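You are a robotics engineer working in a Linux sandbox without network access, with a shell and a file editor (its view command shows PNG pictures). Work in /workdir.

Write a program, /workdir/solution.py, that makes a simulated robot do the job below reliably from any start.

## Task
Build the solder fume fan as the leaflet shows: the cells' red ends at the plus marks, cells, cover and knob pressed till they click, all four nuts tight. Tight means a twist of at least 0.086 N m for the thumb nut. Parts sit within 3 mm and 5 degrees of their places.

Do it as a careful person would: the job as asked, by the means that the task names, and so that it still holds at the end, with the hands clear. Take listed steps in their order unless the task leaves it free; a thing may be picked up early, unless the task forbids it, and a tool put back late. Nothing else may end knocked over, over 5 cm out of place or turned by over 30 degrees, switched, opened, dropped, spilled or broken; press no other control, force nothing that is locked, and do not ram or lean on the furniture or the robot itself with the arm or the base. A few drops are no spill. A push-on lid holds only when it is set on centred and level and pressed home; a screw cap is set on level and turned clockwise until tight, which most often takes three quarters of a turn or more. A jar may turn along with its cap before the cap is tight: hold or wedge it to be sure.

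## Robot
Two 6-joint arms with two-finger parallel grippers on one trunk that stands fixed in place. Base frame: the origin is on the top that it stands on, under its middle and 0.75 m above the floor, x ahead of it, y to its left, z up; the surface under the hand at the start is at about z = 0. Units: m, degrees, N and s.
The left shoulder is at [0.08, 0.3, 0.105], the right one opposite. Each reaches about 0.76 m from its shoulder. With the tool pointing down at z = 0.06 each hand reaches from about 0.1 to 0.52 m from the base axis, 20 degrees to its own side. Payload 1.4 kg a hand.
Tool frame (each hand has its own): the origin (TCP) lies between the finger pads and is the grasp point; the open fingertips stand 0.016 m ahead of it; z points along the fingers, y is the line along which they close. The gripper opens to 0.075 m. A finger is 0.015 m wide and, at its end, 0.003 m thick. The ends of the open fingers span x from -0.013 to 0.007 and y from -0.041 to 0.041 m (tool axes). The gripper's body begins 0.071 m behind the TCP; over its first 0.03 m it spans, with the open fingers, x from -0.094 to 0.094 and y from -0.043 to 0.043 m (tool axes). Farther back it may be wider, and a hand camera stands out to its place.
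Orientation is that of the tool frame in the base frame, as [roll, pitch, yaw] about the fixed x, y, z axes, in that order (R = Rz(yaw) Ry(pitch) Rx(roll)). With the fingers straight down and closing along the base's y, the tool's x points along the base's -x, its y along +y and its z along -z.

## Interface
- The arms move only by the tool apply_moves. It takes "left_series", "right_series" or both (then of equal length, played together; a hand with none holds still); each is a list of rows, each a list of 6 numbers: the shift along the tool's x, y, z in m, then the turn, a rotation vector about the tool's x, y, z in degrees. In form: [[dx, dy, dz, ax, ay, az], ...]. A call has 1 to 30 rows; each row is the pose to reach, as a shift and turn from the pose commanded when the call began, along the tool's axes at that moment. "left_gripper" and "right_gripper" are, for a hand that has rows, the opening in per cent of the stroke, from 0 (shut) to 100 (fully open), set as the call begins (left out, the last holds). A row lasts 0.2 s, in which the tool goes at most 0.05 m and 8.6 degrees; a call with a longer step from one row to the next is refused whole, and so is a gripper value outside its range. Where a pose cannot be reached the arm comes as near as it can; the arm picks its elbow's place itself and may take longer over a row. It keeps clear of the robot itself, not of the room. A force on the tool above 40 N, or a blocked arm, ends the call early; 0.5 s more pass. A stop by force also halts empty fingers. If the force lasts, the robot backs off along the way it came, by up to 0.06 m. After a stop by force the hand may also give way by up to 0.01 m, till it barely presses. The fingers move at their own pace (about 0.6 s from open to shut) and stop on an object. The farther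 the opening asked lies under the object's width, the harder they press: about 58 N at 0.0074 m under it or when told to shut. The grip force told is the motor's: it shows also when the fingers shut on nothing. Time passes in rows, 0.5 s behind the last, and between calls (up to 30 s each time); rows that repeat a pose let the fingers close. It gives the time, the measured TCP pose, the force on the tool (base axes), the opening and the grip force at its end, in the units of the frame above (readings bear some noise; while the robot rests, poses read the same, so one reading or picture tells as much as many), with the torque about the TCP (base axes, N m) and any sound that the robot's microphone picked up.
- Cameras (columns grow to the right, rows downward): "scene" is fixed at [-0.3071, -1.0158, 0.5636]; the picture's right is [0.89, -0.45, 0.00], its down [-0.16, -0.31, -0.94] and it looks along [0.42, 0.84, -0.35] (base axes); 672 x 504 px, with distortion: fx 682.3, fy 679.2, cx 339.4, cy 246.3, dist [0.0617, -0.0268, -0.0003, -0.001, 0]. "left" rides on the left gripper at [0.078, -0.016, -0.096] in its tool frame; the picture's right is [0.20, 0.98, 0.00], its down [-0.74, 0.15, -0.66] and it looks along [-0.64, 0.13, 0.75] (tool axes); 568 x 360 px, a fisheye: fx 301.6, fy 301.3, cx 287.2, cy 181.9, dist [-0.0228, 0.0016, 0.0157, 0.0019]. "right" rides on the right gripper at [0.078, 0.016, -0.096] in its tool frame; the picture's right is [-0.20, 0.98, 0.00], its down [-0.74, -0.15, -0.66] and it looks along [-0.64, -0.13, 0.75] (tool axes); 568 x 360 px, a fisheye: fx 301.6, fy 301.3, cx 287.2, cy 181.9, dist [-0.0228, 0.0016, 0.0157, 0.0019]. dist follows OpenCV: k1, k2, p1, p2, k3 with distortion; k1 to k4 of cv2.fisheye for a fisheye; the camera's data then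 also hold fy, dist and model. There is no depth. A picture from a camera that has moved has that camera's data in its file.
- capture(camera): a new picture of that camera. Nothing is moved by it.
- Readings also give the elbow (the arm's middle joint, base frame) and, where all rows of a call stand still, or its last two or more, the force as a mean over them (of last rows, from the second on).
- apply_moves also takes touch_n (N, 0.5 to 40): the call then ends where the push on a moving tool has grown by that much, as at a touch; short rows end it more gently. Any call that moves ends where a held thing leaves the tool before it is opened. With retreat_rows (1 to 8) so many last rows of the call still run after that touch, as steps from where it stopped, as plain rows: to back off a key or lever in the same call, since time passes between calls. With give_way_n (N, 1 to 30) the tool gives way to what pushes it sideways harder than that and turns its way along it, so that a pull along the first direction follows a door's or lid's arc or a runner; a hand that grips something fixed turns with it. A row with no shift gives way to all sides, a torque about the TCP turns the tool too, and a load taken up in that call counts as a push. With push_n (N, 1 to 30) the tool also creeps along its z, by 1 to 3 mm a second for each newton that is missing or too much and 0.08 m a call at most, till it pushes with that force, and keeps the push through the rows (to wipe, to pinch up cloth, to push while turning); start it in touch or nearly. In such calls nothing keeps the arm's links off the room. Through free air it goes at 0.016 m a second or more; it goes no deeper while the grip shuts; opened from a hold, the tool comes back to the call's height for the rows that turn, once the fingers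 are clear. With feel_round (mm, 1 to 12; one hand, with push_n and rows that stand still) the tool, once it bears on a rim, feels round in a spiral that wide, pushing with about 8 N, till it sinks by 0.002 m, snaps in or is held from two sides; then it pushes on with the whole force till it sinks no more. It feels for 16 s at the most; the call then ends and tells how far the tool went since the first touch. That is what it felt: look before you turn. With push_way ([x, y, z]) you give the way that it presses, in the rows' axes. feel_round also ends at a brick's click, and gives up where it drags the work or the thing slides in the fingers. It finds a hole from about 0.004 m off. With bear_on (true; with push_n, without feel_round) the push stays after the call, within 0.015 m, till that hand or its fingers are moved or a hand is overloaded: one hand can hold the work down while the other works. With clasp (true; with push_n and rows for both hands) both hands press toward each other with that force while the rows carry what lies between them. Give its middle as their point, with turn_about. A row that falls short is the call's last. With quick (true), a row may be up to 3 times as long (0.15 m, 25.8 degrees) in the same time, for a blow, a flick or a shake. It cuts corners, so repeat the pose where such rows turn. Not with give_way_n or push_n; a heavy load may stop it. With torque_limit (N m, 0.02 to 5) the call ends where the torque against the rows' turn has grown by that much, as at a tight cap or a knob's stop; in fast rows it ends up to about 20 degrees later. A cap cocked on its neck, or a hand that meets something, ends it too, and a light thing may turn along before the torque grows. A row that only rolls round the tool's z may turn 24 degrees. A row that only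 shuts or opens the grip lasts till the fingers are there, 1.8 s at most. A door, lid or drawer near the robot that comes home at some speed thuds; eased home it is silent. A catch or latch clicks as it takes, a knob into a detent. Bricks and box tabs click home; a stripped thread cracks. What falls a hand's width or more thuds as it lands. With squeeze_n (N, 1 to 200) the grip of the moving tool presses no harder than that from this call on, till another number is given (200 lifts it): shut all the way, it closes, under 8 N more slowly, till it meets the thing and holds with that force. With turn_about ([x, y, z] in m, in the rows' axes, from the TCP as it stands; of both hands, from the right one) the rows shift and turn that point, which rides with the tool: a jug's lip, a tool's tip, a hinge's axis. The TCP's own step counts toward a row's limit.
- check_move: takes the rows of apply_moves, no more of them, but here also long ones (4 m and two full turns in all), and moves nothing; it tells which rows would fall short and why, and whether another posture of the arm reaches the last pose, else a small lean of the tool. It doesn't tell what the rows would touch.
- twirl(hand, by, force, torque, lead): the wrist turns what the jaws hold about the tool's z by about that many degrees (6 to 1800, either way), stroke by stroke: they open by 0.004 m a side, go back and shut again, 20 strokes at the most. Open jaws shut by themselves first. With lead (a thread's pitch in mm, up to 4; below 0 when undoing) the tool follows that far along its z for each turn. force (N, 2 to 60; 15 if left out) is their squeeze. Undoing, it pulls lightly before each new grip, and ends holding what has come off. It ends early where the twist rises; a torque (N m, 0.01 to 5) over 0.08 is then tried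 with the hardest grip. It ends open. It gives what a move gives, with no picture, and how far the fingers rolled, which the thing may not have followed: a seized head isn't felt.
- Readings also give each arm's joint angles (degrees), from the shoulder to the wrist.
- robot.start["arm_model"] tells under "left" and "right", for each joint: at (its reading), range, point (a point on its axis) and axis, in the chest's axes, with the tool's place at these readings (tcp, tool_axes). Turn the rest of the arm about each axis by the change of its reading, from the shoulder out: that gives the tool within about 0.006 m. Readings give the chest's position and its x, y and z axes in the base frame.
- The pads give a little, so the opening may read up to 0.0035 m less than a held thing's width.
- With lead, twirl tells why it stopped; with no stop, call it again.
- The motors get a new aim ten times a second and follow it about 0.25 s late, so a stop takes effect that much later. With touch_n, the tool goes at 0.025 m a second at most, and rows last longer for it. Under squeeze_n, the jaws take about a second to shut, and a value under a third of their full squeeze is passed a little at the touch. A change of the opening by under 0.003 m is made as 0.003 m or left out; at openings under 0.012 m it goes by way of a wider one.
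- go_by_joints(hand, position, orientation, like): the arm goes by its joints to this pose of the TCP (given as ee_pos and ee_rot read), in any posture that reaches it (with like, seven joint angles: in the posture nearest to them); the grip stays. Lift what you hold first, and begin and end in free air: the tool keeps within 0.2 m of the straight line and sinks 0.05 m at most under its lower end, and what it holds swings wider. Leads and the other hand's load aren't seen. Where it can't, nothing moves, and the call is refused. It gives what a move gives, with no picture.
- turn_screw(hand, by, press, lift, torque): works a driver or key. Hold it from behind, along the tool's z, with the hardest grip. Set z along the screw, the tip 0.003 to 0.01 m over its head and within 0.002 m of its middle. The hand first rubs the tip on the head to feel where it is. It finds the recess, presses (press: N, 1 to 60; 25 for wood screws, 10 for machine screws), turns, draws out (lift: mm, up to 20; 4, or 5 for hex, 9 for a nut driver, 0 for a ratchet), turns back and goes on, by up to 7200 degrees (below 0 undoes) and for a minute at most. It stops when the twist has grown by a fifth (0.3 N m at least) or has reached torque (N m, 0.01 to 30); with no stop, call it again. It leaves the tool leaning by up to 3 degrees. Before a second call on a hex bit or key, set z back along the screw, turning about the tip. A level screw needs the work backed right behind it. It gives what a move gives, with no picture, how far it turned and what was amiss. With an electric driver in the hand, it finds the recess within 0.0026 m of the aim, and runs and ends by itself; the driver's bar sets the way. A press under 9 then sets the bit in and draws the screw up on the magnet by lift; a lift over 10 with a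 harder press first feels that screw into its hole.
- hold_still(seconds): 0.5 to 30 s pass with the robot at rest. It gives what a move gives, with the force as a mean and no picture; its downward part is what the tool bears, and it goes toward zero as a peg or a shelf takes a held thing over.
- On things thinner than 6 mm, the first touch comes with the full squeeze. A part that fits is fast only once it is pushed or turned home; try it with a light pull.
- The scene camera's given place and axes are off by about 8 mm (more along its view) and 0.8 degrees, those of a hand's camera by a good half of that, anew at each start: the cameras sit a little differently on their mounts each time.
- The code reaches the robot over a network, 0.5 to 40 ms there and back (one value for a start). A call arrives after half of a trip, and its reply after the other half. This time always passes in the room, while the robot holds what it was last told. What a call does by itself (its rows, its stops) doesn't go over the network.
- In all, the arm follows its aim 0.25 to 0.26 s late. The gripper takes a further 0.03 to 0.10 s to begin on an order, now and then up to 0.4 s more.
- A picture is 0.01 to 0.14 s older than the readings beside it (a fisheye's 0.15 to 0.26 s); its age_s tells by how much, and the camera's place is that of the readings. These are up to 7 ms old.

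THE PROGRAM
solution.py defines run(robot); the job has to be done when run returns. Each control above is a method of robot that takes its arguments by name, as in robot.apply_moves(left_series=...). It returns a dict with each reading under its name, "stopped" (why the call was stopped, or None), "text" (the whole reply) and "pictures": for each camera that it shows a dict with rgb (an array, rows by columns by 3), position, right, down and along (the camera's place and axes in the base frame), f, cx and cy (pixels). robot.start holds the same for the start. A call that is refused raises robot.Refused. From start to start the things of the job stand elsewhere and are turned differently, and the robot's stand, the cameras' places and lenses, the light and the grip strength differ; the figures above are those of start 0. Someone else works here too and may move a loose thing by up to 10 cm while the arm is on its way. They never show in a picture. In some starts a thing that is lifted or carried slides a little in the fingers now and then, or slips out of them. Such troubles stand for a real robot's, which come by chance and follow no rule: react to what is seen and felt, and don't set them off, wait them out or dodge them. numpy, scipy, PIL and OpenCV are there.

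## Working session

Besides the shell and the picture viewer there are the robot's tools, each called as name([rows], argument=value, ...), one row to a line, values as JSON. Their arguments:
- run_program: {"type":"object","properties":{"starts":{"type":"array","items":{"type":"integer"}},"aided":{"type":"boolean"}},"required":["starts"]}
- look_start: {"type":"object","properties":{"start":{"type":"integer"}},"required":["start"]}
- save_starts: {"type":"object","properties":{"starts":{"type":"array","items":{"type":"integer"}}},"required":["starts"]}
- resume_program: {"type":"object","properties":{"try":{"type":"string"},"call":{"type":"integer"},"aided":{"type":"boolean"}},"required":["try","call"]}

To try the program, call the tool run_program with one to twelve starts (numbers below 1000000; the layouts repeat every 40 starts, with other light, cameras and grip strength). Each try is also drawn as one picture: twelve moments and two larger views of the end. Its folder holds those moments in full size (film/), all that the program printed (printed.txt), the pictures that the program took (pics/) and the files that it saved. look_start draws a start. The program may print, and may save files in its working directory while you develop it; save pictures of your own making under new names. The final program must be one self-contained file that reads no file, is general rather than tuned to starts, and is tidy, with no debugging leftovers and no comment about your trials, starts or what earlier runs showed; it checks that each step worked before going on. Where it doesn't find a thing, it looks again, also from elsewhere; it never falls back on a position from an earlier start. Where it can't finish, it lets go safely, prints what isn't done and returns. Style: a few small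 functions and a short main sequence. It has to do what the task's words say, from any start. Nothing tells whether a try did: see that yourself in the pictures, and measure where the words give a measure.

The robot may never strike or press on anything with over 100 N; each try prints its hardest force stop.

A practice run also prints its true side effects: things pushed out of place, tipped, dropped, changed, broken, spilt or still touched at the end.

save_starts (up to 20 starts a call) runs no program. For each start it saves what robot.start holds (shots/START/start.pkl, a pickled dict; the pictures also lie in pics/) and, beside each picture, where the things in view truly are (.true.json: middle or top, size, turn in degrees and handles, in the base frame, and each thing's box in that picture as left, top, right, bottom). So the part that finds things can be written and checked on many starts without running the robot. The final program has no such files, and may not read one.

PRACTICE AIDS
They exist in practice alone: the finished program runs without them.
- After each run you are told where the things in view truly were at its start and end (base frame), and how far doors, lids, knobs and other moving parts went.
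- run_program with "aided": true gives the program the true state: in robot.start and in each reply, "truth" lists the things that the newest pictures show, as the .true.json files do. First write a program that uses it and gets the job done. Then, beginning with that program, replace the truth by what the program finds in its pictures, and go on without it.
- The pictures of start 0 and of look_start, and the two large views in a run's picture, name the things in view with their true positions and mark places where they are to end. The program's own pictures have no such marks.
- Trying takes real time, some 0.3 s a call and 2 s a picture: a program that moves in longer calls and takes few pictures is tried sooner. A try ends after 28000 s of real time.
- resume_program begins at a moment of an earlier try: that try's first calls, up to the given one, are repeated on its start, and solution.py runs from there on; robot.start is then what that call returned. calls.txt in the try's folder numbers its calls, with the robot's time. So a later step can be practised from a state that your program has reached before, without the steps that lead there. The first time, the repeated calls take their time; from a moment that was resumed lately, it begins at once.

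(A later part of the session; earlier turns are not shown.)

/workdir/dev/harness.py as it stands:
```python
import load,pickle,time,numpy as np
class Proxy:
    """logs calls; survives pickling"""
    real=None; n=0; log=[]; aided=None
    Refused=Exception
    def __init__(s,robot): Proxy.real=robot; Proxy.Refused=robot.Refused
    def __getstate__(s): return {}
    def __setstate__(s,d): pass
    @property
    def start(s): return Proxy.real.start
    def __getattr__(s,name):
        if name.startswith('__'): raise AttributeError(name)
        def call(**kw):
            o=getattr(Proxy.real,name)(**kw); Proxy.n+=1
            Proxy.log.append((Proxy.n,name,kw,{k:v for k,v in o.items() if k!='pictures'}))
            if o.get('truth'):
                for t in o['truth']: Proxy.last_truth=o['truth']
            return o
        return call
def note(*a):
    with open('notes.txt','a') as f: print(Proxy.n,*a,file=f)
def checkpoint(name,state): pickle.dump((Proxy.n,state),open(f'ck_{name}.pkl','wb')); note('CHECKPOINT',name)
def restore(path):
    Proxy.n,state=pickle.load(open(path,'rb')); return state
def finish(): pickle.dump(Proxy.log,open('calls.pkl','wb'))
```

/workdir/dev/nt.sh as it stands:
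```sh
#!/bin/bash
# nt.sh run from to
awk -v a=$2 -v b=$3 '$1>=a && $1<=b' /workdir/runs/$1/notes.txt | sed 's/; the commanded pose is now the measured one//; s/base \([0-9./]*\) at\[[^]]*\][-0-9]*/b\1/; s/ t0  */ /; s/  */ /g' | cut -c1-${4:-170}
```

run_program(starts=[14,3,15,16,37,10], aided=true)

```text
start 14: the program ran to its end; ended at 1258 s after 657 calls; force stops 0; side effects: none; picture: runs/031_start14/film.png
truly, at the start (base frame, m): fume fan base middle [0.224, 0.019, 0.037], turned -88.0 degrees; rubber spacer middle [0.258, 0.133, 0.005], turned -139.0 degrees; rubber spacer middle [0.399, -0.019, 0.005], turned 125.0 degrees; rubber spacer middle [0.392, 0.039, 0.005], turned -56.0 degrees; rubber spacer middle [0.5, -0.042, 0.005], turned 87.0 degrees; square fan middle [0.47, 0.142, 0.013], turned -83.0 degrees; filter frame middle [0.463, -0.17, 0.006], turned 96.0 degrees; carbon filter middle [0.072, -0.074, 0.005], turned -62.0 degrees; fan guard middle [0.369, 0.115, 0.016], turned -95.0 degrees; round cell middle [0.315, 0.234, 0.009], turned -94.0 degrees; round cell middle [0.397, 0.211, 0.014], turned 85.0 degrees; thumb nut middle [0.174, 0.217, 0.006], turned -91.0 degrees; thumb nut middle [0.139, 0.066, 0.006], turned 56.0 degrees; thumb nut middle [0.268, 0.252, 0.006], turned -87.0 degrees; thumb nut middle [0.19, 0.172, 0.006], turned -166.0 degrees; cell cover middle [0.381, -0.105, 0.012], turned -92.0 degrees
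truly, at the end (base frame, m): fume fan base middle [0.223, 0.019, 0.037], turned -88.0 degrees; rubber spacer middle [0.258, -0.047, 0.02], turned 83.0 degrees; rubber spacer middle [0.209, -0.048, 0.02], turned 68.0 degrees; square fan middle [0.233, -0.022, 0.037], turned -88.0 degrees; filter frame middle [0.233, -0.022, 0.056], turned -178.0 degrees; carbon filter middle [0.233, -0.022, 0.057], turned 1.0 degrees; fan guard middle [0.233, -0.022, 0.064], turned -178.0 degrees; thumb nut middle [0.208, -0.048, 0.073], turned 90.0 degrees; thumb nut middle [0.258, -0.047, 0.073], turned -28.0 degrees; thumb nut middle [0.207, 0.002, 0.073], turned 154.0 degrees; thumb nut middle [0.257, 0.003, 0.073], turned 170.0 degrees; cell cover middle [0.23, 0.06, 0.028], turned -88.0 degrees; speed knob middle [0.19, 0.014, 0.026], turned 121.0 degrees; arcade stick case middle [0.277, 0.415, 0.042], turned -90.0 degrees; green t-shirt middle [0.326, -0.295, 0.024], its own corners (two of the hem, then the upper outer ends) [[0.319, -0.265, 0.001], [0.307, -0.287, 0.001], [0.35, -0.344, 0.001], [0.246, -0.278, 0.007]], the middle of its top edge [0.387, -0.294, 0.01], 23% lying open; blue arcade button middle [0.409, 0.353, 0.016], turned -90.0 degrees
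69 Setback: the left hand was stopped (stopped in row 5 (left hand): the held thing left the tool; the commanded pose is now the measured one).
657 The fume fan is built.

start 3: the program ran to its end; ended at 1901 s after 1071 calls; force stops 0; side effects: none; picture: runs/031_start3/film.png
truly, at the start (base frame, m): fume fan base middle [0.251, -0.008, 0.037], turned -94.0 degrees; rubber spacer middle [0.374, -0.25, 0.005], turned -174.0 degrees; rubber spacer middle [0.454, -0.167, 0.005], turned 37.0 degrees; rubber spacer middle [0.15, 0.024, 0.005], turned 106.0 degrees; rubber spacer middle [0.378, -0.09, 0.005], turned -16.0 degrees; square fan middle [0.467, 0.094, 0.013], turned -78.0 degrees; filter frame middle [0.469, -0.017, 0.006], turned -86.0 degrees; carbon filter middle [0.152, -0.033, 0.005], turned -3.0 degrees; fan guard middle [0.373, 0.04, 0.016], turned -87.0 degrees; round cell middle [0.349, 0.136, 0.014], turned -87.0 degrees; round cell middle [0.387, 0.138, 0.014], turned 93.0 degrees; thumb nut middle [0.251, 0.207, 0.006], turned 124.0 degrees; thumb nut middle [0.094, 0.044, 0.006], turned 108.0 degrees; thumb nut middle [0.226, 0.103, 0.006], turned -85.0 degrees; thumb nut middle [0.169, 0.149, 0.006], turned -143.0 degrees; cell cover middle [0.294, -0.173, 0.012], turned -86.0 degrees
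truly, at the end (base frame, m): fume fan base middle [0.25, -0.007, 0.037], turned -94.0 degrees; rubber spacer middle [0.228, -0.072, 0.02], turned -163.0 degrees; rubber spacer middle [0.232, -0.022, 0.02], turned -108.0 degrees; rubber spacer middle [0.278, -0.076, 0.02], turned 39.0 degrees; square fan middle [0.254, -0.049, 0.037], turned -94.0 degrees; filter frame middle [0.254, -0.049, 0.056], turned -4.0 degrees; carbon filter middle [0.254, -0.049, 0.057], turned -5.0 degrees; fan guard middle [0.254, -0.05, 0.064], turned 176.0 degrees; thumb nut middle [0.228, -0.073, 0.073], turned 8.0 degrees; thumb nut middle [0.278, -0.076, 0.073], turned 27.0 degrees; thumb nut middle [0.281, -0.027, 0.073], turned -161.0 degrees; thumb nut middle [0.231, -0.023, 0.073], turned -140.0 degrees; cell cover middle [0.261, 0.032, 0.028], turned -94.0 degrees; speed knob middle [0.215, -0.009, 0.026], turned -21.0 degrees; arcade stick case middle [0.277, 0.365, 0.042], turned -90.0 degrees; green t-shirt middle [0.328, -0.34, 0.022], its own corners (two of the hem, then the upper outer ends) [[0.318, -0.314, 0.001], [0.307, -0.337, 0.001], [0.349, -0.394, 0.001], [0.245, -0.328, 0.007]], the middle of its top edge [0.388, -0.343, 0.009], 24% lying open
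138 Setback: the spacer is not where it should be.
199 Setback: the spacer did not go in.
301 Setback: the spacer is not where it should be.
307 Setback: the spacer is not where it should be.
338 Setback: the fingers did not get down round the spacer.
462 Setback: the filter did not go in.
525 Setback: the filter did not go in.
587 Setback: the filter did not go in.
650 Setback: the filter did not go in.
711 Setback: the filter did not go in.
1071 The fume fan is built.

start 15: the program ran to its end; ended at 1258 s after 634 calls; force stops 0; side effects: none; picture: runs/031_start15/film.png
truly, at the start (base frame, m): fume fan base middle [0.255, -0.088, 0.037], turned -99.0 degrees; rubber spacer middle [0.127, -0.289, 0.005], turned -78.0 degrees; rubber spacer middle [0.275, -0.248, 0.005], turned -52.0 degrees; rubber spacer middle [0.165, -0.178, 0.005], turned -88.0 degrees; rubber spacer middle [0.148, 0.005, 0.005], turned -78.0 degrees; square fan middle [0.464, 0.043, 0.013], turned -91.0 degrees; filter frame middle [0.468, -0.111, 0.006], turned 173.0 degrees; carbon filter middle [0.371, -0.119, 0.005], turned -128.0 degrees; fan guard middle [0.371, 0.018, 0.016], turned -95.0 degrees; round cell middle [0.289, 0.123, 0.009], turned -82.0 degrees; round cell middle [0.398, 0.114, 0.014], turned 85.0 degrees; thumb nut middle [0.141, 0.058, 0.006], turned -118.0 degrees; thumb nut middle [0.151, 0.138, 0.006], turned -29.0 degrees; thumb nut middle [0.221, 0.138, 0.006], turned -93.0 degrees; thumb nut middle [0.268, 0.101, 0.006], turned -65.0 degrees; cell cover middle [0.461, -0.234, 0.012], turned 11.0 degrees
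truly, at the end (base frame, m): fume fan base middle [0.257, -0.087, 0.037], turned -99.0 degrees; rubber spacer middle [0.23, -0.15, 0.02], turned 117.0 degrees; rubber spacer middle [0.279, -0.158, 0.02], turned -72.0 degrees; rubber spacer middle [0.237, -0.101, 0.02], turned 133.0 degrees; rubber spacer middle [0.287, -0.109, 0.02], turned -166.0 degrees; square fan middle [0.258, -0.13, 0.037], turned 171.0 degrees; filter frame middle [0.258, -0.13, 0.056], turned 172.0 degrees; carbon filter middle [0.258, -0.129, 0.057], turned -98.0 degrees; fan guard middle [0.259, -0.13, 0.064], turned -99.0 degrees; thumb nut middle [0.279, -0.158, 0.073], turned 129.0 degrees; thumb nut middle [0.287, -0.109, 0.073], turned -65.0 degrees; thumb nut middle [0.23, -0.151, 0.073], turned 73.0 degrees; thumb nut middle [0.237, -0.101, 0.073], turned 133.0 degrees; cell cover middle [0.27, -0.049, 0.028], turned 81.0 degrees; speed knob middle [0.222, -0.086, 0.026], turned 141.0 degrees; arcade stick case middle [0.277, 0.315, 0.042], turned -90.0 degrees
634 The fume fan is built.

start 16: the program ran to its end; ended at 1513 s after 816 calls; force stops 0; side effects: none; picture: runs/031_start16/film.png
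truly, at the start (base frame, m): fume fan base middle [0.253, -0.023, 0.037], turned -91.0 degrees; rubber spacer middle [0.188, 0.118, 0.005], turned 164.0 degrees; rubber spacer middle [0.146, -0.002, 0.005], turned 156.0 degrees; rubber spacer middle [0.409, -0.18, 0.005], turned -156.0 degrees; rubber spacer middle [0.108, -0.162, 0.005], turned -54.0 degrees; square fan middle [0.473, 0.017, 0.013], turned -50.0 degrees; filter frame middle [0.333, -0.165, 0.006], turned 167.0 degrees; carbon filter middle [0.143, -0.087, 0.005], turned 13.0 degrees; fan guard middle [0.377, 0.022, 0.016], turned -85.0 degrees; round cell middle [0.321, 0.159, 0.009], turned 90.0 degrees; round cell middle [0.387, 0.121, 0.014], turned 95.0 degrees; thumb nut middle [0.107, 0.175, 0.006], turned 51.0 degrees; thumb nut middle [0.183, 0.16, 0.006], turned -69.0 degrees; thumb nut middle [0.224, 0.149, 0.006], turned 137.0 degrees; thumb nut middle [0.279, 0.107, 0.006], turned -12.0 degrees; cell cover middle [0.438, -0.107, 0.012], turned -46.0 degrees
truly, at the end (base frame, m): fume fan base middle [0.254, -0.023, 0.037], turned -92.0 degrees; rubber spacer middle [0.284, -0.09, 0.02], turned 93.0 degrees; rubber spacer middle [0.236, -0.039, 0.02], turned 154.0 degrees; rubber spacer middle [0.234, -0.089, 0.02], turned -10.0 degrees; square fan middle [0.261, -0.065, 0.037], turned -2.0 degrees; filter frame middle [0.261, -0.065, 0.056], turned -92.0 degrees; carbon filter middle [0.261, -0.064, 0.057], turned 88.0 degrees; fan guard middle [0.26, -0.065, 0.064], turned -92.0 degrees; thumb nut middle [0.234, -0.089, 0.073], turned 90.0 degrees; thumb nut middle [0.236, -0.039, 0.073], turned -144.0 degrees; thumb nut middle [0.286, -0.041, 0.073], turned 2.0 degrees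; thumb nut middle [0.284, -0.091, 0.073], turned -87.0 degrees; cell cover middle [0.263, 0.017, 0.028], turned 88.0 degrees; speed knob middle [0.22, -0.025, 0.026], turned -173.0 degrees; arcade stick case middle [0.277, 0.365, 0.042], turned -90.0 degrees; green t-shirt middle [0.326, -0.345, 0.024], its own corners (two of the hem, then the upper outer ends) [[0.319, -0.315, 0.001], [0.307, -0.337, 0.001], [0.35, -0.394, 0.001], [0.246, -0.328, 0.007]], the middle of its top edge [0.387, -0.344, 0.01], 23% lying open
71 Setback: the cell needs another grip.
367 Setback: the filter did not go in.
428 Setback: the filter did not go in.
816 The fume fan is built.

start 37: the program ran to its end; ended at 1385 s after 703 calls; force stops 0; side effects: none; picture: runs/031_start37/film.png
truly, at the start (base frame, m): fume fan base middle [0.251, 0.038, 0.037], turned -88.0 degrees; rubber spacer middle [0.072, 0.087, 0.005], turned -159.0 degrees; rubber spacer middle [0.457, -0.103, 0.005], turned -155.0 degrees; rubber spacer middle [0.45, -0.051, 0.005], turned -162.0 degrees; rubber spacer middle [0.146, 0.143, 0.005], turned -160.0 degrees; square fan middle [0.474, 0.14, 0.013], turned -104.0 degrees; filter frame middle [0.483, 0.039, 0.006], turned -100.0 degrees; carbon filter middle [0.225, -0.108, 0.005], turned -47.0 degrees; fan guard middle [0.376, 0.022, 0.016], turned -86.0 degrees; round cell middle [0.35, 0.119, 0.014], turned -86.0 degrees; round cell middle [0.388, 0.121, 0.014], turned 94.0 degrees; thumb nut middle [0.065, 0.125, 0.006], turned 30.0 degrees; thumb nut middle [0.219, 0.167, 0.006], turned -8.0 degrees; thumb nut middle [0.108, 0.22, 0.006], turned 81.0 degrees; thumb nut middle [0.29, 0.211, 0.006], turned -136.0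 degrees; cell cover middle [0.393, -0.123, 0.012], turned -92.0 degrees
truly, at the end (base frame, m): fume fan base middle [0.25, 0.037, 0.037], turned -90.0 degrees; rubber spacer middle [0.283, -0.03, 0.02], turned 146.0 degrees; rubber spacer middle [0.233, -0.03, 0.02], turned -158.0 degrees; rubber spacer middle [0.233, 0.02, 0.02], turned 66.0 degrees; square fan middle [0.258, -0.005, 0.037], turned -180.0 degrees; filter frame middle [0.258, -0.005, 0.056], turned -180.0 degrees; carbon filter middle [0.259, -0.004, 0.057], turned -90.0 degrees; fan guard middle [0.258, -0.005, 0.064], turned -89.0 degrees; thumb nut middle [0.284, -0.03, 0.073], turned -82.0 degrees; thumb nut middle [0.283, 0.02, 0.073], turned -137.0 degrees; thumb nut middle [0.234, -0.03, 0.073], turned -132.0 degrees; thumb nut middle [0.233, 0.02, 0.073], turned 107.0 degrees; cell cover middle [0.258, 0.077, 0.028], turned -90.0 degrees; speed knob middle [0.216, 0.033, 0.026], turned 155.0 degrees; arcade stick case middle [0.277, 0.415, 0.042], turned -90.0 degrees; green t-shirt middle [0.326, -0.295, 0.024], its own corners (two of the hem, then the upper outer ends) [[0.319, -0.265, 0.001], [0.307, -0.287, 0.001], [0.35, -0.344, 0.001], [0.246, -0.278, 0.007]], the middle of its top edge [0.387, -0.294, 0.01], 23% lying open
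68 Setback: the cell needs another grip.
703 The fume fan is built.

start 10: the program ran to its end; ended at 1370 s after 677 calls; force stops 0; side effects: none; picture: runs/031_start10/film.png
truly, at the start (base frame, m): fume fan base middle [0.204, 0.078, 0.037], turned -90.0 degrees; rubber spacer middle [0.101, 0.101, 0.005], turned 127.0 degrees; rubber spacer middle [0.2, -0.119, 0.005], turned 35.0 degrees; rubber spacer middle [0.252, -0.102, 0.005], turned -139.0 degrees; rubber spacer middle [0.085, 0.148, 0.005], turned -32.0 degrees; square fan middle [0.422, 0.171, 0.013], turned -95.0 degrees; filter frame middle [0.42, 0.067, 0.006], turned -25.0 degrees; carbon filter middle [0.003, 0.164, 0.005], turned 78.0 degrees; fan guard middle [0.325, 0.132, 0.016], turned -93.0 degrees; round cell middle [0.31, 0.23, 0.014], turned -93.0 degrees; round cell middle [0.348, 0.229, 0.014], turned 87.0 degrees; thumb nut middle [0.052, 0.176, 0.006], turned 179.0 degrees; thumb nut middle [0.104, 0.19, 0.006], turned -81.0 degrees; thumb nut middle [0.172, 0.197, 0.006], turned -111.0 degrees; thumb nut middle [0.228, 0.25, 0.006], turned -72.0 degrees; cell cover middle [0.351, -0.089, 0.012], turned -68.0 degrees
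truly, at the end (base frame, m): fume fan base middle [0.204, 0.077, 0.037], turned -91.0 degrees; rubber spacer middle [0.236, 0.01, 0.02], turned 136.0 degrees; rubber spacer middle [0.186, 0.011, 0.02], turned -78.0 degrees; square fan middle [0.211, 0.035, 0.037], turned -91.0 degrees; filter frame middle [0.211, 0.035, 0.056], turned -1.0 degrees; carbon filter middle [0.212, 0.036, 0.057], turned 89.0 degrees; fan guard middle [0.211, 0.035, 0.064], turned 179.0 degrees; thumb nut middle [0.187, 0.06, 0.073], turned 125.0 degrees; thumb nut middle [0.186, 0.01, 0.073], turned -173.0 degrees; thumb nut middle [0.237, 0.06, 0.073], turned 106.0 degrees; thumb nut middle [0.236, 0.01, 0.073], turned 158.0 degrees; cell cover middle [0.213, 0.117, 0.028], turned -91.0 degrees; speed knob middle [0.17, 0.074, 0.026], turned 123.0 degrees; red arcade button middle [0.359, 0.345, 0.016], turned 58.0 degrees; blue arcade button middle [0.359, 0.403, 0.016], turned -90.0 degrees; arcade stick case middle [0.227, 0.465, 0.042], turned -90.0 degrees
212 Setback: the spacer is not where it should be.
221 Setback: no way leads to a pose.
312 Setback: the filter needs another grip.
677 The fume fan is built.
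```

```bash
cd /workdir; dev/nt.sh 031_start3 405 480 150; echo; dev/nt.sh 031_start3 712 775 150; (cd dev; nohup python rp.py 031_start3 031_start16 031_start14 031_start10 > ../tmp/rp.log 2>&1 &)
```

```text
406 finish r f0.94 b0.82/106 frame 0.82/201 on[41.8 8.3 50.3] y180 t0.1 
406 STEP 10 filter cpu 83 rss 294
406 choose right at[153.7 -36.2 -0.1]-3 lean 10 head 87 ideal 0.9
409 approach r f0.84 filter 1.00/62 at[153.7 -36.1 -0.1]-4 miss[0.9 -0.9 -36.8|-0.6 0.3 -0.1] trim[0.0 0.0 -1.0
411 approach r f0.79 filter 0.91/63 at[153.5 -36. -0.1]-3 miss[0.4 -0.9 -9.5|-0.4 0.2 0.3] trim[0.3 -0.5 -1.1
413 approach r f0.73 filter 0.85/63 at[153.5 -35.9 -0.1]-3 miss[-0.0 -0.4 0.1|-0.5 0.2 0.1] trim[0.3 -0.8 -0.9
414 t674 grip 36.0 -> 38.4 21N
415 pick r f0.67 filter 0.93/48 in[-0.0 0.0 0.0|-0.0 1.3 0.2] 
419 enter r f0.81 filter 0.65/48 in[0.2 0.1 0.2|-0.0 0.6 0.1] b0.83/117 
421 enter r f0.75 filter 0.84/45 in[0.5 0.1 0.2|-0.1 -0.6 0.0] b0.85/146 
423 enter r f0.79 filter 0.66/49 in[0.5 0.1 -0.0|-0.1 -0.6 -0.0] b0.84/140 lastmiss[-1.0 1.7 -0.0|-0.0 0.0 0.1]
425 enter r f0.80 filter 0.62/49 in[0.6 0.2 -0.1|-0.2 -0.6 -0.1] b0.85/142 lastmiss[0.3 -0.9 -0.0|-0.0 0.0 0.0]
427 enter r f0.78 filter 0.60/49 in[0.6 0.2 -0.1|-0.2 -0.7 -0.1] b0.84/142 lastmiss[0.4 -0.7 -0.0|-0.0 -0.0 -0.1]
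428 t692 move 3.0 h 8.0 [0.3, 1.0, 5.2] gap 38.4
430 enter r f0.77 filter 0.61/49 in[0.7 0.2 -0.2|-0.3 -0.8 -0.1] b0.84/144 lastmiss[0.6 -0.4 -0.0|-0.0 -0.0 -0.1]
431 t696 move 3.0 h 8.2 [1.2, 0.7, 2.7] gap 38.4
433 enter r f0.78 filter 0.87/49 in[0.7 0.2 -0.2|-0.3 -1.0 -0.1] b0.83/141 lastmiss[0.2 0.1 -0.0|-0.0 -0.0 -0.2]
434 t701 move 3.0 h 8.0 [1.4, 2.5, 6.2] gap 38.4
436 enter r f0.76 filter 0.54/46 in[0.8 0.2 -0.3|-0.3 -1.0 -0.2] b0.84/143 lastmiss[0.2 0.2 -0.0|-0.0 0.0 0.3]
437 t706 move 3.0 h 9.4 [-0.2, 1.0, 3.0] gap 38.4
439 enter r f0.74 filter 0.49/49 in[0.8 0.2 -0.3|-0.4 -1.0 -0.2] b0.84/147 lastmiss[-0.3 0.1 -0.0|-0.0 0.0 0.3]
441 enter r f0.75 filter 0.61/50 in[0.9 0.3 -0.4|-0.4 -1.1 -0.2] b0.82/146 lastmiss[-1.2 0.7 -0.0|-0.0 0.0 -0.0]
442 t714 move 3.0 h 8.1 [2.1, 0.1, 5.0] gap 38.4
444 enter r f0.80 filter 0.54/50 in[0.9 0.3 -0.4|-0.4 -1.0 -0.2] b0.83/142 lastmiss[-0.7 0.8 -0.0|-0.0 0.0 -0.2]
445 t718 move 3.0 h 8.2 [1.4, 1.6, 4.8] gap 38.4
447 enter r f0.79 filter 0.64/50 in[0.9 0.3 -0.4|-0.4 -1.1 -0.2] b0.84/135 lastmiss[0.6 -0.9 -0.0|-0.0 0.0 -0.2]
448 t723 move 3.0 h 9.7 [1.2, 1.3, 3.3] gap 38.4
450 enter r f0.76 filter 0.60/50 in[0.9 0.3 -0.4|-0.4 -1.1 -0.3] b0.85/138 lastmiss[0.3 0.4 -0.0|-0.0 0.0 0.2]
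451 t728 move 3.0 h 8.0 [1.0, 2.4, 5.1] gap 38.4
453 enter r f0.78 filter 0.57/47 in[0.9 0.3 -0.4|-0.5 -1.1 -0.3] b0.85/141 lastmiss[0.4 -0.8 -0.0|-0.0 -0.0 0.2]
454 t733 move 3.0 h 9.4 [1.6, 3.3, 6.5] gap 38.4
456 enter r f0.76 filter 0.76/51 in[1.0 0.3 -0.5|-0.5 -1.2 -0.3] b0.82/140 lastmiss[0.3 -1.2 -0.0|-0.0 0.0 0.0]
458 enter r f0.79 filter 0.70/51 in[1.0 0.3 -0.5|-0.5 -1.2 -0.3] b0.83/130 lastmiss[-1.0 1.3 -0.0|-0.0 -0.0 0.1]
459 t741 move 3.0 h 9.6 [1.3, 0.4, 4.5] gap 38.4
461 enter r f0.79 filter 0.64/51 in[1.0 0.3 -0.5|-0.5 -1.2 -0.3] b0.81/138 lastmiss[0.4 -0.9 -0.0|-0.0 0.0 -0.0]
462 t746 move 3.0 h 8.7 [-0.1, 1.4, 3.4] gap 38.4
462 t746 !! Setback: the filter did not go in. @try_step,mount,enter
462 t746 aside filter
465 put_aside r f0.87 filter 0.74/53 in[0.8 0.3 -0.9|-0.5 1.7 -0.3] 
467 t757 grip 44.0 -> 44.3 0N
468 t758 choose right at[ 248.9 -149.3 0. ]-90 lean 10 head -0 ideal 0.9
471 approach r f0.97 filter 0.92/62 at[ 249.2 -150.2 -0. ]-90 miss[-0.2 -1.2 -36.3|-0.0 0.4 0.2] trim[0.0 0.0 -1.0
473 approach r f0.85 filter 0.97/63 at[ 249.1 -150.2 -0. ]-90 miss[0.4 -0.6 -8.8|-0.1 0.5 0.1] trim[0.1 -0.3 -0.7
475 approach r f0.80 filter 0.85/63 at[ 249.3 -150.1 -0.1]-90 miss[-0.1 0.0 0.2|-0.1 0.6 0.3] trim[-0.0 -0.4 -0.5
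476 t768 grip 36.0 -> 38.4 19N
477 pick r f0.80 filter 0.87/48 in[-0.0 -0.0 0.0|-0.1 1.5 -0.0] 

714 put_aside r f0.88 filter 0.78/52 in[0.6 0.4 -1.0|-0.2 2.2 -0.5] 
716 t1141 grip 44.0 -> 44.1 0N
717 t1143 choose right at[ 255.8 -148.8 0. ]-90 lean 10 head -0 ideal 0.9
720 approach r f0.94 filter 0.91/62 at[ 255.8 -149.8 -0. ]-90 miss[-0.1 -0.3 -36.6|0.0 0.6 -0.3] trim[0.0 0.0 -1.0
722 approach r f0.84 filter 0.94/63 at[ 255.6 -149.8 -0.1]-90 miss[0.8 0.6 -9.0|-0.3 0.6 -0.1] trim[0.3 0.5 -0.7
724 approach r f0.83 filter 0.87/63 at[ 255.9 -149.8 -0.1]-90 miss[-0.4 -0.1 -0.5|-0.1 0.4 0.2] trim[0.1 0.1 -0.9
725 t1152 grip 36.0 -> 38.2 15N
726 pick r f0.81 filter 0.89/48 in[0.1 0.0 0.1|-0.1 1.4 0.0] 
730 enter r f0.83 filter 0.66/48 in[0.2 0.1 0.1|-0.0 1.4 0.0] b0.83/113 
732 enter r f0.76 filter 0.68/48 in[0.5 0.2 -0.1|0.0 1.1 -0.0] b0.85/137 
733 t1163 move 3.0 h 7.3 [1.3, 2.6, 4.2] gap 38.2
734 t1165 move 6.0 h 7.5 [0.0, -0.9, 1.7] gap 38.2
735 t1166 grip 44.0 -> 44.1 0N
737 finish r f0.83 b0.84/127 filter 0.78/44 on[42.7 8. 54.9] y89 t1.0 
737 STEP 11 guard cpu 112 rss 294
737 choose left at[375.7 36.6 13.1]3 lean 10 head 3 ideal 0.7
741 approach l f0.95 guard 0.85/346 at[376.1 36.9 13.1]3 miss[0.6 0.2 -33.0|-0.1 -0.2 0.1] trim[0.0 0.0 -1.0
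743 approach l f0.95 guard 0.83/351 at[375.8 36.8 13.1]3 miss[0.4 0.5 -10.1|0.1 0.1 0.1] trim[0.1 0.2 -1.4
745 approach l f0.96 guard 0.82/353 at[375.8 36.9 13.1]3 miss[-0.6 1.2 -1.5|0.2 0.2 0.1] trim[-0.3 0.8 -2.3
746 t1183 grip 0.0 -> 58.7 53N
747 pick l f0.94 guard 0.82/356 in[0.0 0.0 0.0|0.2 -0.0 -0.1] 
751 enter l f0.95 guard 0.78/362 in[0.2 -0.0 -0.2|0.3 0.2 -0.1] b0.81/57 
753 enter l f0.94 guard 0.80/366 in[0.2 -0.0 -0.2|0.3 0.2 -0.1] b0.96/43 
755 enter l f0.94 guard 0.80/365 in[0.2 0.0 -0.2|0.3 0.1 -0.1] b0.94/43 lastmiss[-0.9 -0.3 -0.0|-0.0 -0.0 -0.2]
756 t1197 move 4.0 h 3.8 [0.2, -0.6, 1.1] gap 58.7
757 t1199 move -4.0 h 0.2 [1.0, -2.9, 2.6] gap 58.7
758 t1200 move -1.8 h 0.3 [0.6, 0.3, 0.7] gap 58.7
759 t1202 grip 65.0 -> 64.8 0N
761 finish l f0.98 b0.81/71 guard 0.82/340 on[42.6 7.7 61.9] y0 t0.4 
761 STEP 12 nut cpu 114 rss 294
761 choose right at[95.8 42.2 0.2]6 lean 0 head 81 ideal 0.5
765 approach r f0.85 nut 0.83/46 at[95.8 42.5 0.2]6 miss[-0.4 0.1 -39.2|-0.2 -0.1 0.5] trim[0.0 0.0 -1.0
767 approach r f0.87 nut 0.79/48 at[95.8 42.4 0.2]7 miss[-1.0 -0.6 -13.0|-0.4 0.1 0.6] trim[-0.1 -0.6 -1.1
769 approach r f0.69 nut 0.71/49 at[95.9 42.5 0.2]6 miss[-1.2 -0.1 -0.3|-0.7 0.1 0.2] trim[-0.8 -0.5 -1.5
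770 t1224 grip 0.0 -> 16.0 53N
771 pick r f0.74 nut 0.67/36 in[0.0 -0.1 0.1|-0.0 -0.5 -0.0] 
775 enter r f0.95 nut 0.51/34 in[-0.1 -0.1 0.4|-0.1 -0.9 -0.0] b0.00/0 
```

```bash
cd /workdir && for f in runs/029*/notes.txt runs/03*/notes.txt; do echo -n "$(echo $f | cut -d/ -f2) "; awk '/STEP 10/{p=1} /STEP 11/{p=0} p&&/choose/{printf "| L%s ",$(NF-4)} p&&/move 3.0/{printf "%s ",$6} p&&/grip 36/{printf "(%s %s) ",$6,$7}' $f; echo; done; dev/nt.sh 031_start14 55 85 170
```

```text
029_start1 | L10 (38.1 21N) 7.5 7.4 | L10 | L10 (36.0 0N) | L10 | L10 (36.0 0N) | L10 (36.0 0N) | L10 (36.0 0N) | L10 (36.0 0N) | L10 (36.0 0N) | L10 (36.0 0N) | L10 (36.0 0N) | L10 (36.0 0N) 
029_start10 | L10 (38.5 18N) | L10 (38.1 16N) 6.9 
029_start11 | L-20 | L-20 | L-20 | L-20 | L-20 | L-20 | L-20 | L-20 | L-20 | L-20 | L-20 | L-20 | L-20 | L-20 | L-20 | L-20 | L-20 | L-20 | L-20 | L-20 | L-20 | L-20 | L-20 | L-20 
029_start4 | L10 (38.4 14N) 11.8 11.5 11.3 11.3 11.4 11.6 11.5 11.4 11.5 11.4 | L10 (38.2 16N) 6.8 
029_start6 | L10 (38.2 20N) 9.2 9.2 9.7 9.5 9.6 9.8 9.5 9.7 9.7 | L10 (38.2 20N) 6.6 | L10 (36.0 0N) | L10 (36.0 0N) | L10 | L10 (36.0 0N) | L10 (36.0 0N) | L10 (36.0 0N) | L10 (36.0 0N) | L10 (36.0 0N) | L10 (36.0 0N) | L10 (36.0 0N) 
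029_start7 | L10 (38.1 22N) 8.6 8.6 8.6 8.6 | L10 (38.1 21N) 7.6 7.7 7.9 8.0 | L10 (38.1 23N) 8.3 8.3 8.2 8.4 8.4 | L10 (38.1 24N) 9.4 9.4 9.7 9.7 9.9 | L10 (38.1 22N) 8.5 8.7 8.7 8.9 8.9 8.7 | L10 (38.1 22N) 6.8 
029_start8 | L20 (38.2 19N) 10.0 9.7 9.7 10.0 9.9 10.0 9.8 10.1 10.0 | L10 (37.8 22N) 6.4 | L10 | L10 (36.3 0N) | L10 (35.9 0N) | L10 (35.9 0N) | L10 (35.9 0N) | L10 (35.9 0N) | L10 (35.9 0N) | L10 (35.9 0N) | L10 (35.9 0N) | L10 (35.9 0N) 
029_start9 | L10 (38.4 18N) 8.4 8.3 8.5 8.3 8.4 8.3 8.7 8.6 | L10 (38.2 17N) 7.4 | L10 | L10 (36.0 0N) | L10 (35.9 0N) | L10 (35.9 0N) | L10 (35.9 0N) | L10 (35.9 0N) | L10 (35.8 0N) | L10 (35.8 0N) | L10 (35.8 0N) | L10 (35.8 0N) 
030_start12 | L10 (38.2 23N) 7.6 7.4 
030_start13 | L10 (38.0 20N) 6.6 
030_start14 
030_start15 
030_start16 | L10 (38.2 23N) 9.3 9.2 9.4 9.4 9.3 9.7 9.5 | L10 (38.1 21N) 7.5 | L10 | L10 (36.0 0N) | L10 (36.0 0N) | L10 (35.8 0N) | L10 (35.8 0N) | L10 (35.8 0N) | L10 (35.8 0N) | L10 (35.7 0N) | L10 (35.7 0N) | L10 (35.6 0N) 
030_start3 
031_start10 | L0 (38.5 18N) | L10 (38.1 17N) 6.8 
031_start14 | L10 (38.1 19N) 7.2 
031_start15 | L10 (38.1 20N) 7.1 
031_start16 | L10 (37.9 22N) 8.0 8.0 7.9 8.1 7.9 7.8 7.7 8.4 9.5 7.9 9.7 | L10 (37.9 21N) 11.8 11.8 11.9 11.4 11.9 11.9 11.4 12.1 | L10 (38.1 22N) 7.9 8.1 7.8 7.9 7.4 
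031_start3 | L10 (38.4 21N) 8.0 8.2 8.0 9.4 8.1 8.2 9.7 8.0 9.4 9.6 8.7 | L10 (38.4 19N) 8.3 8.4 8.4 8.9 8.7 8.7 8.7 8.5 9.6 9.1 8.5 9.2 | L10 (38.4 16N) 8.2 10.3 10.0 10.6 8.3 10.0 10.8 8.3 10.4 10.2 8.7 | L10 (38.2 16N) 7.8 7.8 7.7 8.1 7.8 7.7 10.1 8.1 10.1 9.5 8.3 10.2 | L10 (38.2 20N) 7.9 8.1 8.2 9.9 8.3 9.6 9.5 8.3 9.6 9.8 | L10 (38.2 15N) 7.3 
031_start37 | L10 (38.3 14N) 7.0 
55 t111 move -3.3 h -0.2 [-0.2, -0.1, 1.9] gap 16.8
56 t112 grip 23.0 -> 22.7 0N
58 finish l f0.97 b0.86/518 
58 STEP 1 cell cpu 35 rss 294
58 choose left at[383.7 208.1 14. ]85 lean 10 head 85 ideal 0.9
61 approach l f0.69 cell 0.89/98 at[383.6 208.2 14. ]84 miss[0.2 1.0 -44.7|-0.1 0.0 -0.0] trim[0.0 0.0 -1.0
63 approach l f0.61 cell 0.77/100 at[383.6 208.3 14. ]85 miss[-0.4 -0.3 -18.8|-0.0 0.2 0.0] trim[-0.3 -0.0 -1.9
65 approach l f0.59 cell 0.56/101 at[383.8 208.3 14. ]85 miss[-0.9 -0.1 0.2|-0.0 0.3 -0.1] trim[-0.8 0.3 -1.9
66 t128 grip 0.0 -> 17.1 50N
67 pick l f0.70 cell 0.73/76 in[-0.1 -0.2 0.4|0.2 -0.1 0.9] 
69 t131 !! Setback: the left hand was stopped (stopped in row 5 (left hand): the held thing left the tool). @try_step,mount,enter,bring,travel,glide,send
69 t131 find cell
71 inspect [383. 208. 0.] True
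71 found cell at[435.7 192.4 7.6]49
71 choose left at[435.7 192.4 7.6]49 lean 10 head 49 ideal 0.9
74 approach l f0.85 cell 0.88/98 at[434.9 193.5 7.7]50 miss[0.6 0.2 -42.6|0.2 -0.6 0.6] trim[0.0 0.0 -1.0
76 approach l f0.83 cell 0.70/100 at[434.9 193.4 7.9]50 miss[0.5 0.6 -19.0|0.2 0.2 0.1] trim[0.2 0.2 -2.1
78 approach l f0.58 cell 0.58/101 at[434.9 193.5 8.1]50 miss[0.3 0.7 -0.2|0.2 0.2 0.3] trim[0.3 0.5 -2.4
79 t144 grip 0.0 -> 17.1 50N
80 pick l f0.60 cell 0.68/74 in[0.1 -0.2 0.0|0.1 -0.4 0.4] 
84 enter l f0.79 cell 0.63/73 in[0.4 -0.2 -0.7|0.0 0.8 0.3] b0.80/250 
```

```bash
cd /workdir && dev/nt.sh 031_start3 128 345 175
```

```text
128 t220 move -4.0 h 0.0 [-1.2, 0.7, 2.4] gap 15.4
129 t222 bear 7 z -0.6 tilt 0.5 [0.0, -0.9, 6.7] [0.04, 0.04, 0.04]
130 t223 bear 12 z -1.3 tilt 0.5 [-0.3, -1.0, 10.4] [0.08, 0.01, -0.01]
131 t224 heard snap F [ 0.8 -0.9 16. ]
131 t224 bear 17 z -2.6 tilt 0.6 [0.8, -0.9, 16.0] [0.08, 0.07, -0.02]
132 t227 move -4.5 h -1.3 [0.5, -0.2, 0.4] gap 15.4
133 t228 grip 21.5 -> 21.5 0N
135 finish r f0.86 b0.82/300 
135 STEP 4 spacer cpu 46 rss 294
135 choose right at[152.2 21.8 0. ]1 lean 0 head 76 ideal 0.8
138 approach r f0.97 spacer 0.00/0 at[152.2 21.8 0.1]1 LOST miss[-0.9 -0.1 -39.6|-0.3 0.1 -0.3] trim[0.0 0.0 -1.0
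138 !! Setback: the spacer is not where it should be. @try_step,mount,pick,approach,require
138 find spacer
141 inspect [152. 22. 0.] True
141 found spacer at[178.2 80. 0. ]0
141 choose right at[380.1 -94.4 0.1]-1 lean 0 head 29 ideal 0.8
144 approach r f0.98 spacer 0.95/46 at[380.1 -94.5 0.1]-1 miss[1.5 -1.6 -38.8|-0.1 -0.0 -0.1] trim[0.0 0.0 -1.0
146 approach r f0.94 spacer 0.97/50 at[380.2 -94.4 0.1]-1 miss[-0.1 -2.3 -13.5|-0.2 0.2 0.0] trim[0.0 -1.3 -2.3
148 approach r f0.92 spacer 1.00/50 at[380.2 -94.4 0.1]-1 miss[0.3 -0.2 -10.3|-0.1 0.0 0.6] trim[0.2 -1.5 -2.0
150 approach r f0.77 spacer 0.88/51 at[380.1 -94.5 0.1]0 miss[0.4 0.8 -0.5|-0.2 0.2 0.9] trim[0.7 -1.0 -2.2
151 t260 grip 9.2 -> 9.9 20N
152 pick r f0.74 spacer 0.85/27 in[-0.1 -0.1 -0.0|-0.0 -0.5 -0.0] 
156 enter r f0.92 spacer 0.84/27 in[-0.2 -0.1 0.2|-0.0 -0.5 -0.0] b0.95/374 
158 enter r f0.91 spacer 0.81/27 in[-0.3 -0.0 0.4|-0.0 -0.4 -0.0] b0.95/396 
160 enter r f0.92 spacer 0.86/27 in[-0.3 -0.1 0.4|-0.0 -0.4 -0.0] b0.95/394 lastmiss[-0.2 1.3 -0.0|0.0 -0.0 0.0]
161 t272 move 50.0 h 55.7 [1.9, 0.6, 3.3] gap 9.9
163 enter r f0.91 spacer 0.88/27 in[-0.4 -0.1 0.5|-0.0 -0.3 -0.0] b0.95/394 lastmiss[0.3 -0.5 -0.0|-0.0 -0.0 0.0]
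164 t277 move 50.0 h 55.2 [1.6, 1.1, 3.6] gap 9.9
166 enter r f0.91 spacer 0.87/27 in[-0.4 -0.1 0.6|-0.0 -0.2 -0.0] b0.96/395 lastmiss[-0.4 -0.2 -0.0|-0.0 0.0 0.0]
167 t282 move 50.0 h 56.1 [3.6, 3.7, 5.5] gap 9.9
169 enter r f0.92 spacer 0.90/27 in[-0.5 -0.1 0.7|-0.0 -0.3 -0.0] b0.95/393 lastmiss[-0.1 -0.5 -0.0|-0.0 -0.0 0.0]
170 t286 move 50.0 h 55.5 [2.2, 0.2, 3.9] gap 9.9
172 enter r f0.91 spacer 0.86/27 in[-0.5 -0.1 0.8|-0.0 -0.2 -0.0] b0.95/395 lastmiss[0.3 0.2 -0.0|-0.0 0.0 -0.0]
173 t291 move 50.0 h 55.3 [3.4, 2.1, 3.6] gap 9.9
175 enter r f0.91 spacer 0.90/27 in[-0.6 -0.1 0.8|-0.0 -0.3 -0.0] b0.95/393 lastmiss[-0.2 0.4 -0.0|0.0 -0.0 0.0]
177 enter r f0.91 spacer 0.88/27 in[-0.6 -0.1 0.9|-0.0 -0.3 -0.0] b0.95/394 lastmiss[0.7 -0.8 -0.0|-0.0 0.0 -0.0]
178 t299 move 50.0 h 55.7 [2.7, 1.7, 3.6] gap 9.9
180 enter r f0.92 spacer 0.86/27 in[-0.7 -0.2 1.0|-0.0 -0.3 -0.0] b0.95/393 lastmiss[0.4 -0.4 -0.0|-0.0 0.0 -0.0]
182 enter r f0.91 spacer 0.88/27 in[-0.8 -0.2 1.0|-0.0 -0.3 -0.0] b0.95/394 lastmiss[-0.9 1.1 -0.0|-0.0 0.0 0.0]
183 t306 move 50.0 h 55.4 [2.4, 0.5, 3.6] gap 9.9
185 enter r f0.93 spacer 0.83/27 in[-0.8 -0.2 1.2|-0.0 -0.3 -0.0] b0.96/408 lastmiss[0.0 0.4 -0.0|-0.0 0.0 0.0]
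186 t311 move 50.0 h 55.2 [2.4, 2.5, 5.4] gap 9.9
188 enter r f0.92 spacer 0.85/27 in[-0.9 -0.2 1.2|-0.0 -0.4 -0.0] b0.95/393 lastmiss[0.3 -1.1 -0.0|0.0 0.0 0.0]
189 t316 move 50.0 h 54.8 [0.1, 0.3, 2.7] gap 9.9
191 enter r f0.90 spacer 0.90/27 in[-0.9 -0.2 1.2|-0.0 -0.4 0.0] b0.95/395 lastmiss[0.8 -0.6 -0.0|-0.0 0.0 -0.0]
193 enter r f0.92 spacer 0.88/27 in[-0.9 -0.2 1.3|0.0 -0.4 0.0] b0.96/407 lastmiss[-1.4 1.5 -0.0|0.0 0.0 0.0]
194 t323 move 50.0 h 55.1 [2.9, 1.9, 4.2] gap 9.9
196 enter r f0.92 spacer 0.83/27 in[-0.9 -0.2 1.3|0.0 -0.4 0.0] b0.96/409 lastmiss[0.4 -0.2 -0.0|0.0 0.0 0.0]
198 enter r f0.91 spacer 0.90/27 in[-1.0 -0.2 1.4|-0.0 -0.4 0.0] b0.94/395 lastmiss[1.3 -1.2 -0.0|0.0 0.0 -0.0]
199 t330 move 50.0 h 55.3 [2.3, 2.3, 4.4] gap 9.9
199 t330 !! Setback: the spacer did not go in. @try_step,mount,enter
199 t330 aside spacer
202 put_aside r f0.92 spacer 0.87/27 in[-1.0 -0.3 1.3|-0.0 -0.6 -0.0] 
204 t341 grip 17.8 -> 17.9 0N
205 t343 choose right at[178.3 80. 0. ]0 lean 0 head 90 ideal 0.9
208 approach r f0.94 spacer 0.95/45 at[178.3 79.7 0. ]0 miss[-0.2 -0.1 -41.4|-0.3 -0.1 0.4] trim[0.0 0.0 -1.0
210 approach r f0.73 spacer 0.99/50 at[178.2 79.7 0. ]1 miss[-0.4 -0.1 -12.6|-0.3 0.0 0.7] trim[0.1 -0.4 -2.0
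212 approach r f0.73 spacer 0.98/51 at[178.2 79.6 0.1]2 miss[0.1 0.1 -0.3|-0.2 -0.1 0.6] trim[-0.0 -0.2 -2.2
214 t359 grip 9.2 -> 10.6 9N
215 pick r f0.70 spacer 0.94/31 in[0.5 -0.1 0.0|-0.0 0.1 0.0] 
219 enter r f0.91 spacer 0.83/31 in[0.4 -0.1 0.2|-0.0 -0.1 0.0] b0.96/379 
221 enter r f0.92 spacer 0.89/31 in[0.4 -0.1 0.2|-0.0 -0.1 0.0] b0.95/396 
222 t371 move 50.0 h 55.6 [1.7, 0.8, 1.8] gap 10.6
224 enter r f0.92 spacer 0.84/31 in[0.3 -0.2 0.3|-0.0 -0.2 0.0] b0.96/393 lastmiss[0.5 -0.3 -0.0|-0.0 0.0 -0.0]
225 t376 move 50.0 h 52.3 [-0.3, 0.0, 0.3] gap 10.6
226 t378 move 32.0 h 32.7 [0.4, 0.0, 1.2] gap 11.6
227 t380 move 14.0 h 16.3 [1.1, -0.6, 0.3] gap 11.6
228 t382 move -4.0 h -0.9 [-0.3, 0.1, 1.3] gap 11.6
229 t383 move -2.9 h -0.9 [-0.5, -0.3, 1.0] gap 11.6
230 t384 grip 17.8 -> 17.7 0N
232 finish r f1.00 b0.95/393 spacer 0.89/37 on[66.7 33.1 16.2] y15 t0.5 
232 STEP 5 spacer cpu 63 rss 294
232 choose left at[ 249.2 -127.9 0. ]-60 lean 0 head -135 ideal 1.8
236 approach l f0.93 spacer 0.98/47 at[ 249.1 -127.9 0. ]-60 miss[-0.2 1.3 -40.5|2.3 0.8 -0.1] trim[0.0 0.0 -1.0
238 approach l f0.72 spacer 0.96/50 at[ 248.9 -127.9 0.1]-60 miss[-0.3 0.6 -11.9|0.2 -0.0 0.5] trim[0.0 0.5 -2.1
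240 approach l f0.43 spacer 0.76/50 at[ 249. -128. 0.1]-60 miss[-0.0 0.1 0.1|0.1 -0.0 0.2] trim[-0.0 0.6 -2.2
242 t405 grip 9.2 -> 10.6 8N
243 pick l f0.62 spacer 0.88/30 in[-0.8 -0.1 -0.1|-0.0 -1.3 -0.0] 
247 enter l f0.75 spacer 0.72/29 in[-0.9 -0.1 -0.1|0.0 -2.1 0.0] b0.90/395 
249 enter l f0.74 spacer 0.61/29 in[-1.0 -0.1 -0.1|0.0 -2.1 0.0] b0.89/407 
250 t416 move 50.0 h 50.4 [0.7, -0.2, -0.3] gap 11.4
251 t418 move 32.0 h 34.0 [0.2, -0.5, 0.5] gap 11.6
252 t420 move 14.0 h 16.7 [-0.9, 0.0, 0.7] gap 11.6
253 t422 move -4.0 h -0.1 [-0.8, 1.9, 0.8] gap 11.6
254 t423 move -2.1 h 0.7 [-1.8, 2.2, 0.8] gap 11.6
255 t424 grip 17.8 -> 17.5 0N
257 finish l f0.83 b0.87/416 spacer 0.80/37 on[16.9 33.2 16.2] y75 t0.8 
257 STEP 6 spacer cpu 66 rss 294
257 choose right at[ 455.9 -172.1 0.1]-1 lean 0 head 89 ideal 4.8
261 approach r f0.92 spacer 0.96/46 at[ 455.6 -172.2 0.1]-0 miss[-0.4 0.5 -38.4|-0.1 0.4 0.4] trim[0.0 0.0 -1.0
263 approach r f0.80 spacer 0.96/50 at[ 455.8 -172.3 0.1]-1 miss[-1.1 -0.4 -12.6|-0.2 0.3 0.1] trim[-0.9 -0.0 -1.9
265 approach r f0.73 spacer 0.98/51 at[ 455.6 -172.4 0.1]-1 miss[-0.1 -0.1 -0.5|-0.2 0.3 -0.1] trim[-1.0 0.1 -2.1
266 t444 grip 9.2 -> 10.8 9N
267 pick r f0.70 spacer 0.95/31 in[-0.5 0.0 -0.1|-0.0 0.2 -0.0] 
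271 enter r f0.95 spacer 0.97/31 in[-0.5 -0.0 -0.2|-0.0 0.5 -0.0] b0.82/347 
273 enter r f0.81 spacer 1.00/31 in[-0.6 -0.0 -0.1|-0.0 0.6 0.0] b0.77/306 
275 enter r f0.82 spacer 0.99/31 in[-0.7 -0.1 0.0|-0.0 0.5 0.0] b0.75/299 lastmiss[-1.0 0.3 -0.0|-0.0 0.0 0.0]
276 t460 move 50.0 h 50.6 [-0.9, -0.7, 0.3] gap 11.8
277 t462 move 32.0 h 33.0 [0.3, 0.3, 1.3] gap 11.8
278 t464 move 14.0 h 15.2 [-0.4, 0.4, 0.8] gap 11.8
279 t466 move -4.0 h -0.4 [0.5, 0.9, 2.5] gap 11.8
280 t467 move -2.4 h -0.3 [1.0, 1.8, 2.5] gap 11.8
281 t469 grip 17.8 -> 17.7 0N
283 finish r f0.79 b0.76/366 spacer 0.80/37 on[ 16.7 -17.1 15.7] y-45 t0.7 
283 STEP 7 spacer cpu 69 rss 294
283 find spacer
289 inspect [430. 320. 0.] False
295 inspect [ 292. -102. 0.] False
298 inspect [ 374. -252. 0.] True
298 found spacer at[ 375.7 -253.5 0. ]-0
298 choose right at[ 375.7 -253.5 0. ]-0 lean -10 head 45 ideal 0.9
301 approach r f1.00 spacer 0.00/0 at[ 375.7 -253.5 0. ]-0 LOST miss[-0.4 0.9 -39.1|-0.2 0.5 0.4] trim[0.0 0.0 -1.0
301 !! Setback: the spacer is not where it should be. @try_step,mount,pick,approach,require
301 find spacer
304 inspect [ 376. -254. 0.] True
304 found spacer at[ 375.7 -253.8 0. ]-0
304 choose right at[ 375.7 -253.8 0. ]-0 lean 0 head -0 ideal 0.9
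307 approach r f0.98 spacer 0.00/0 at[ 375.8 -253.8 0. ]-0 LOST miss[-1.1 1.6 -39.3|0.1 0.3 0.4] trim[0.0 0.0 -1.0
307 !! Setback: the spacer is not where it should be. @try_step,mount,pick,approach,require
307 find spacer
309 t529 grip 75.0 -> 75.0 0N
310 inspect [ 376. -254. 0.] False
319 inspect [ 376. -254. 0.] True
319 found spacer at[ 375.6 -254. -0. ]-0
319 choose right at[ 375.6 -254. -0. ]-0 lean 0 head -45 ideal 0.9
322 approach r f0.89 spacer 0.62/46 at[ 376.2 -253.6 -0. ]-0 miss[0.3 0.2 -37.9|0.0 0.5 -0.1] trim[0.0 0.0 -1.0
324 approach r f0.85 spacer 0.65/50 at[ 376.1 -253.6 0. ]-0 miss[-1.5 0.5 -11.7|-0.0 0.5 -0.0] trim[-0.8 0.3 -1.5
326 approach r f0.77 spacer 0.80/50 at[ 377.5 -251.7 0. ]-1 miss[0.9 2.4 -2.6|-0.1 0.6 -0.7] trim[-1.1 0.5 -3.1
328 approach r f0.77 spacer 0.88/50 at[ 377.7 -251. 0. ]-1 miss[0.8 2.4 -2.4|-0.0 0.4 0.1] trim[-0.7 1.1 -4.5
330 approach r f0.75 spacer 0.82/50 at[ 378. -250.2 0.1]-0 miss[1.1 2.5 -1.8|0.0 0.3 0.3] trim[-0.2 2.1 -5.7
332 approach r f0.76 spacer 0.81/50 at[ 379.4 -247.9 0.1]-0 miss[1.3 2.7 -0.9|-0.0 0.4 0.3] trim[-0.3 2.3 -6.3
334 approach r f0.76 spacer 0.77/50 at[ 380.8 -246. 0.1]-1 miss[1.7 1.9 -0.1|0.0 0.3 0.1] trim[-0.1 2.3 -6.3
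336 approach r f0.76 spacer 0.81/50 at[ 382.1 -244.6 0.1]-0 miss[2.2 1.5 -0.2|0.2 0.2 0.1] trim[0.4 2.3 -6.4
338 approach r f0.74 spacer 0.83/50 at[ 382.4 -243.5 0.1]-0 miss[2.2 1.6 0.0|0.1 0.0 0.3] trim[1.5 2.6 -6.5
338 !! Setback: the fingers did not get down round the spacer. @try_step,mount,pick,approach
338 choose right at[ 382.4 -243.5 0.1]-0 lean 0 head 75 ideal 0.9
341 approach r f0.97 spacer 0.84/46 at[ 382.6 -244.9 0.1]0 miss[-0.3 -1.5 -38.5|-0.3 0.5 0.4] trim[0.0 0.0 -1.0
343 approach r f0.97 spacer 0.84/50 at[ 382.4 -245.1 0.1]0 miss[-0.1 -1.3 -11.4|-0.2 0.5 0.6] trim[-0.4 -0.2 -1.1
345 approach r f0.99 spacer 0.98/51 at[ 382.3 -244.9 0.1]1 miss[-0.4 -0.6 -0.9|-0.1 0.3 0.6] trim[-0.4 -0.4 -1.8
```

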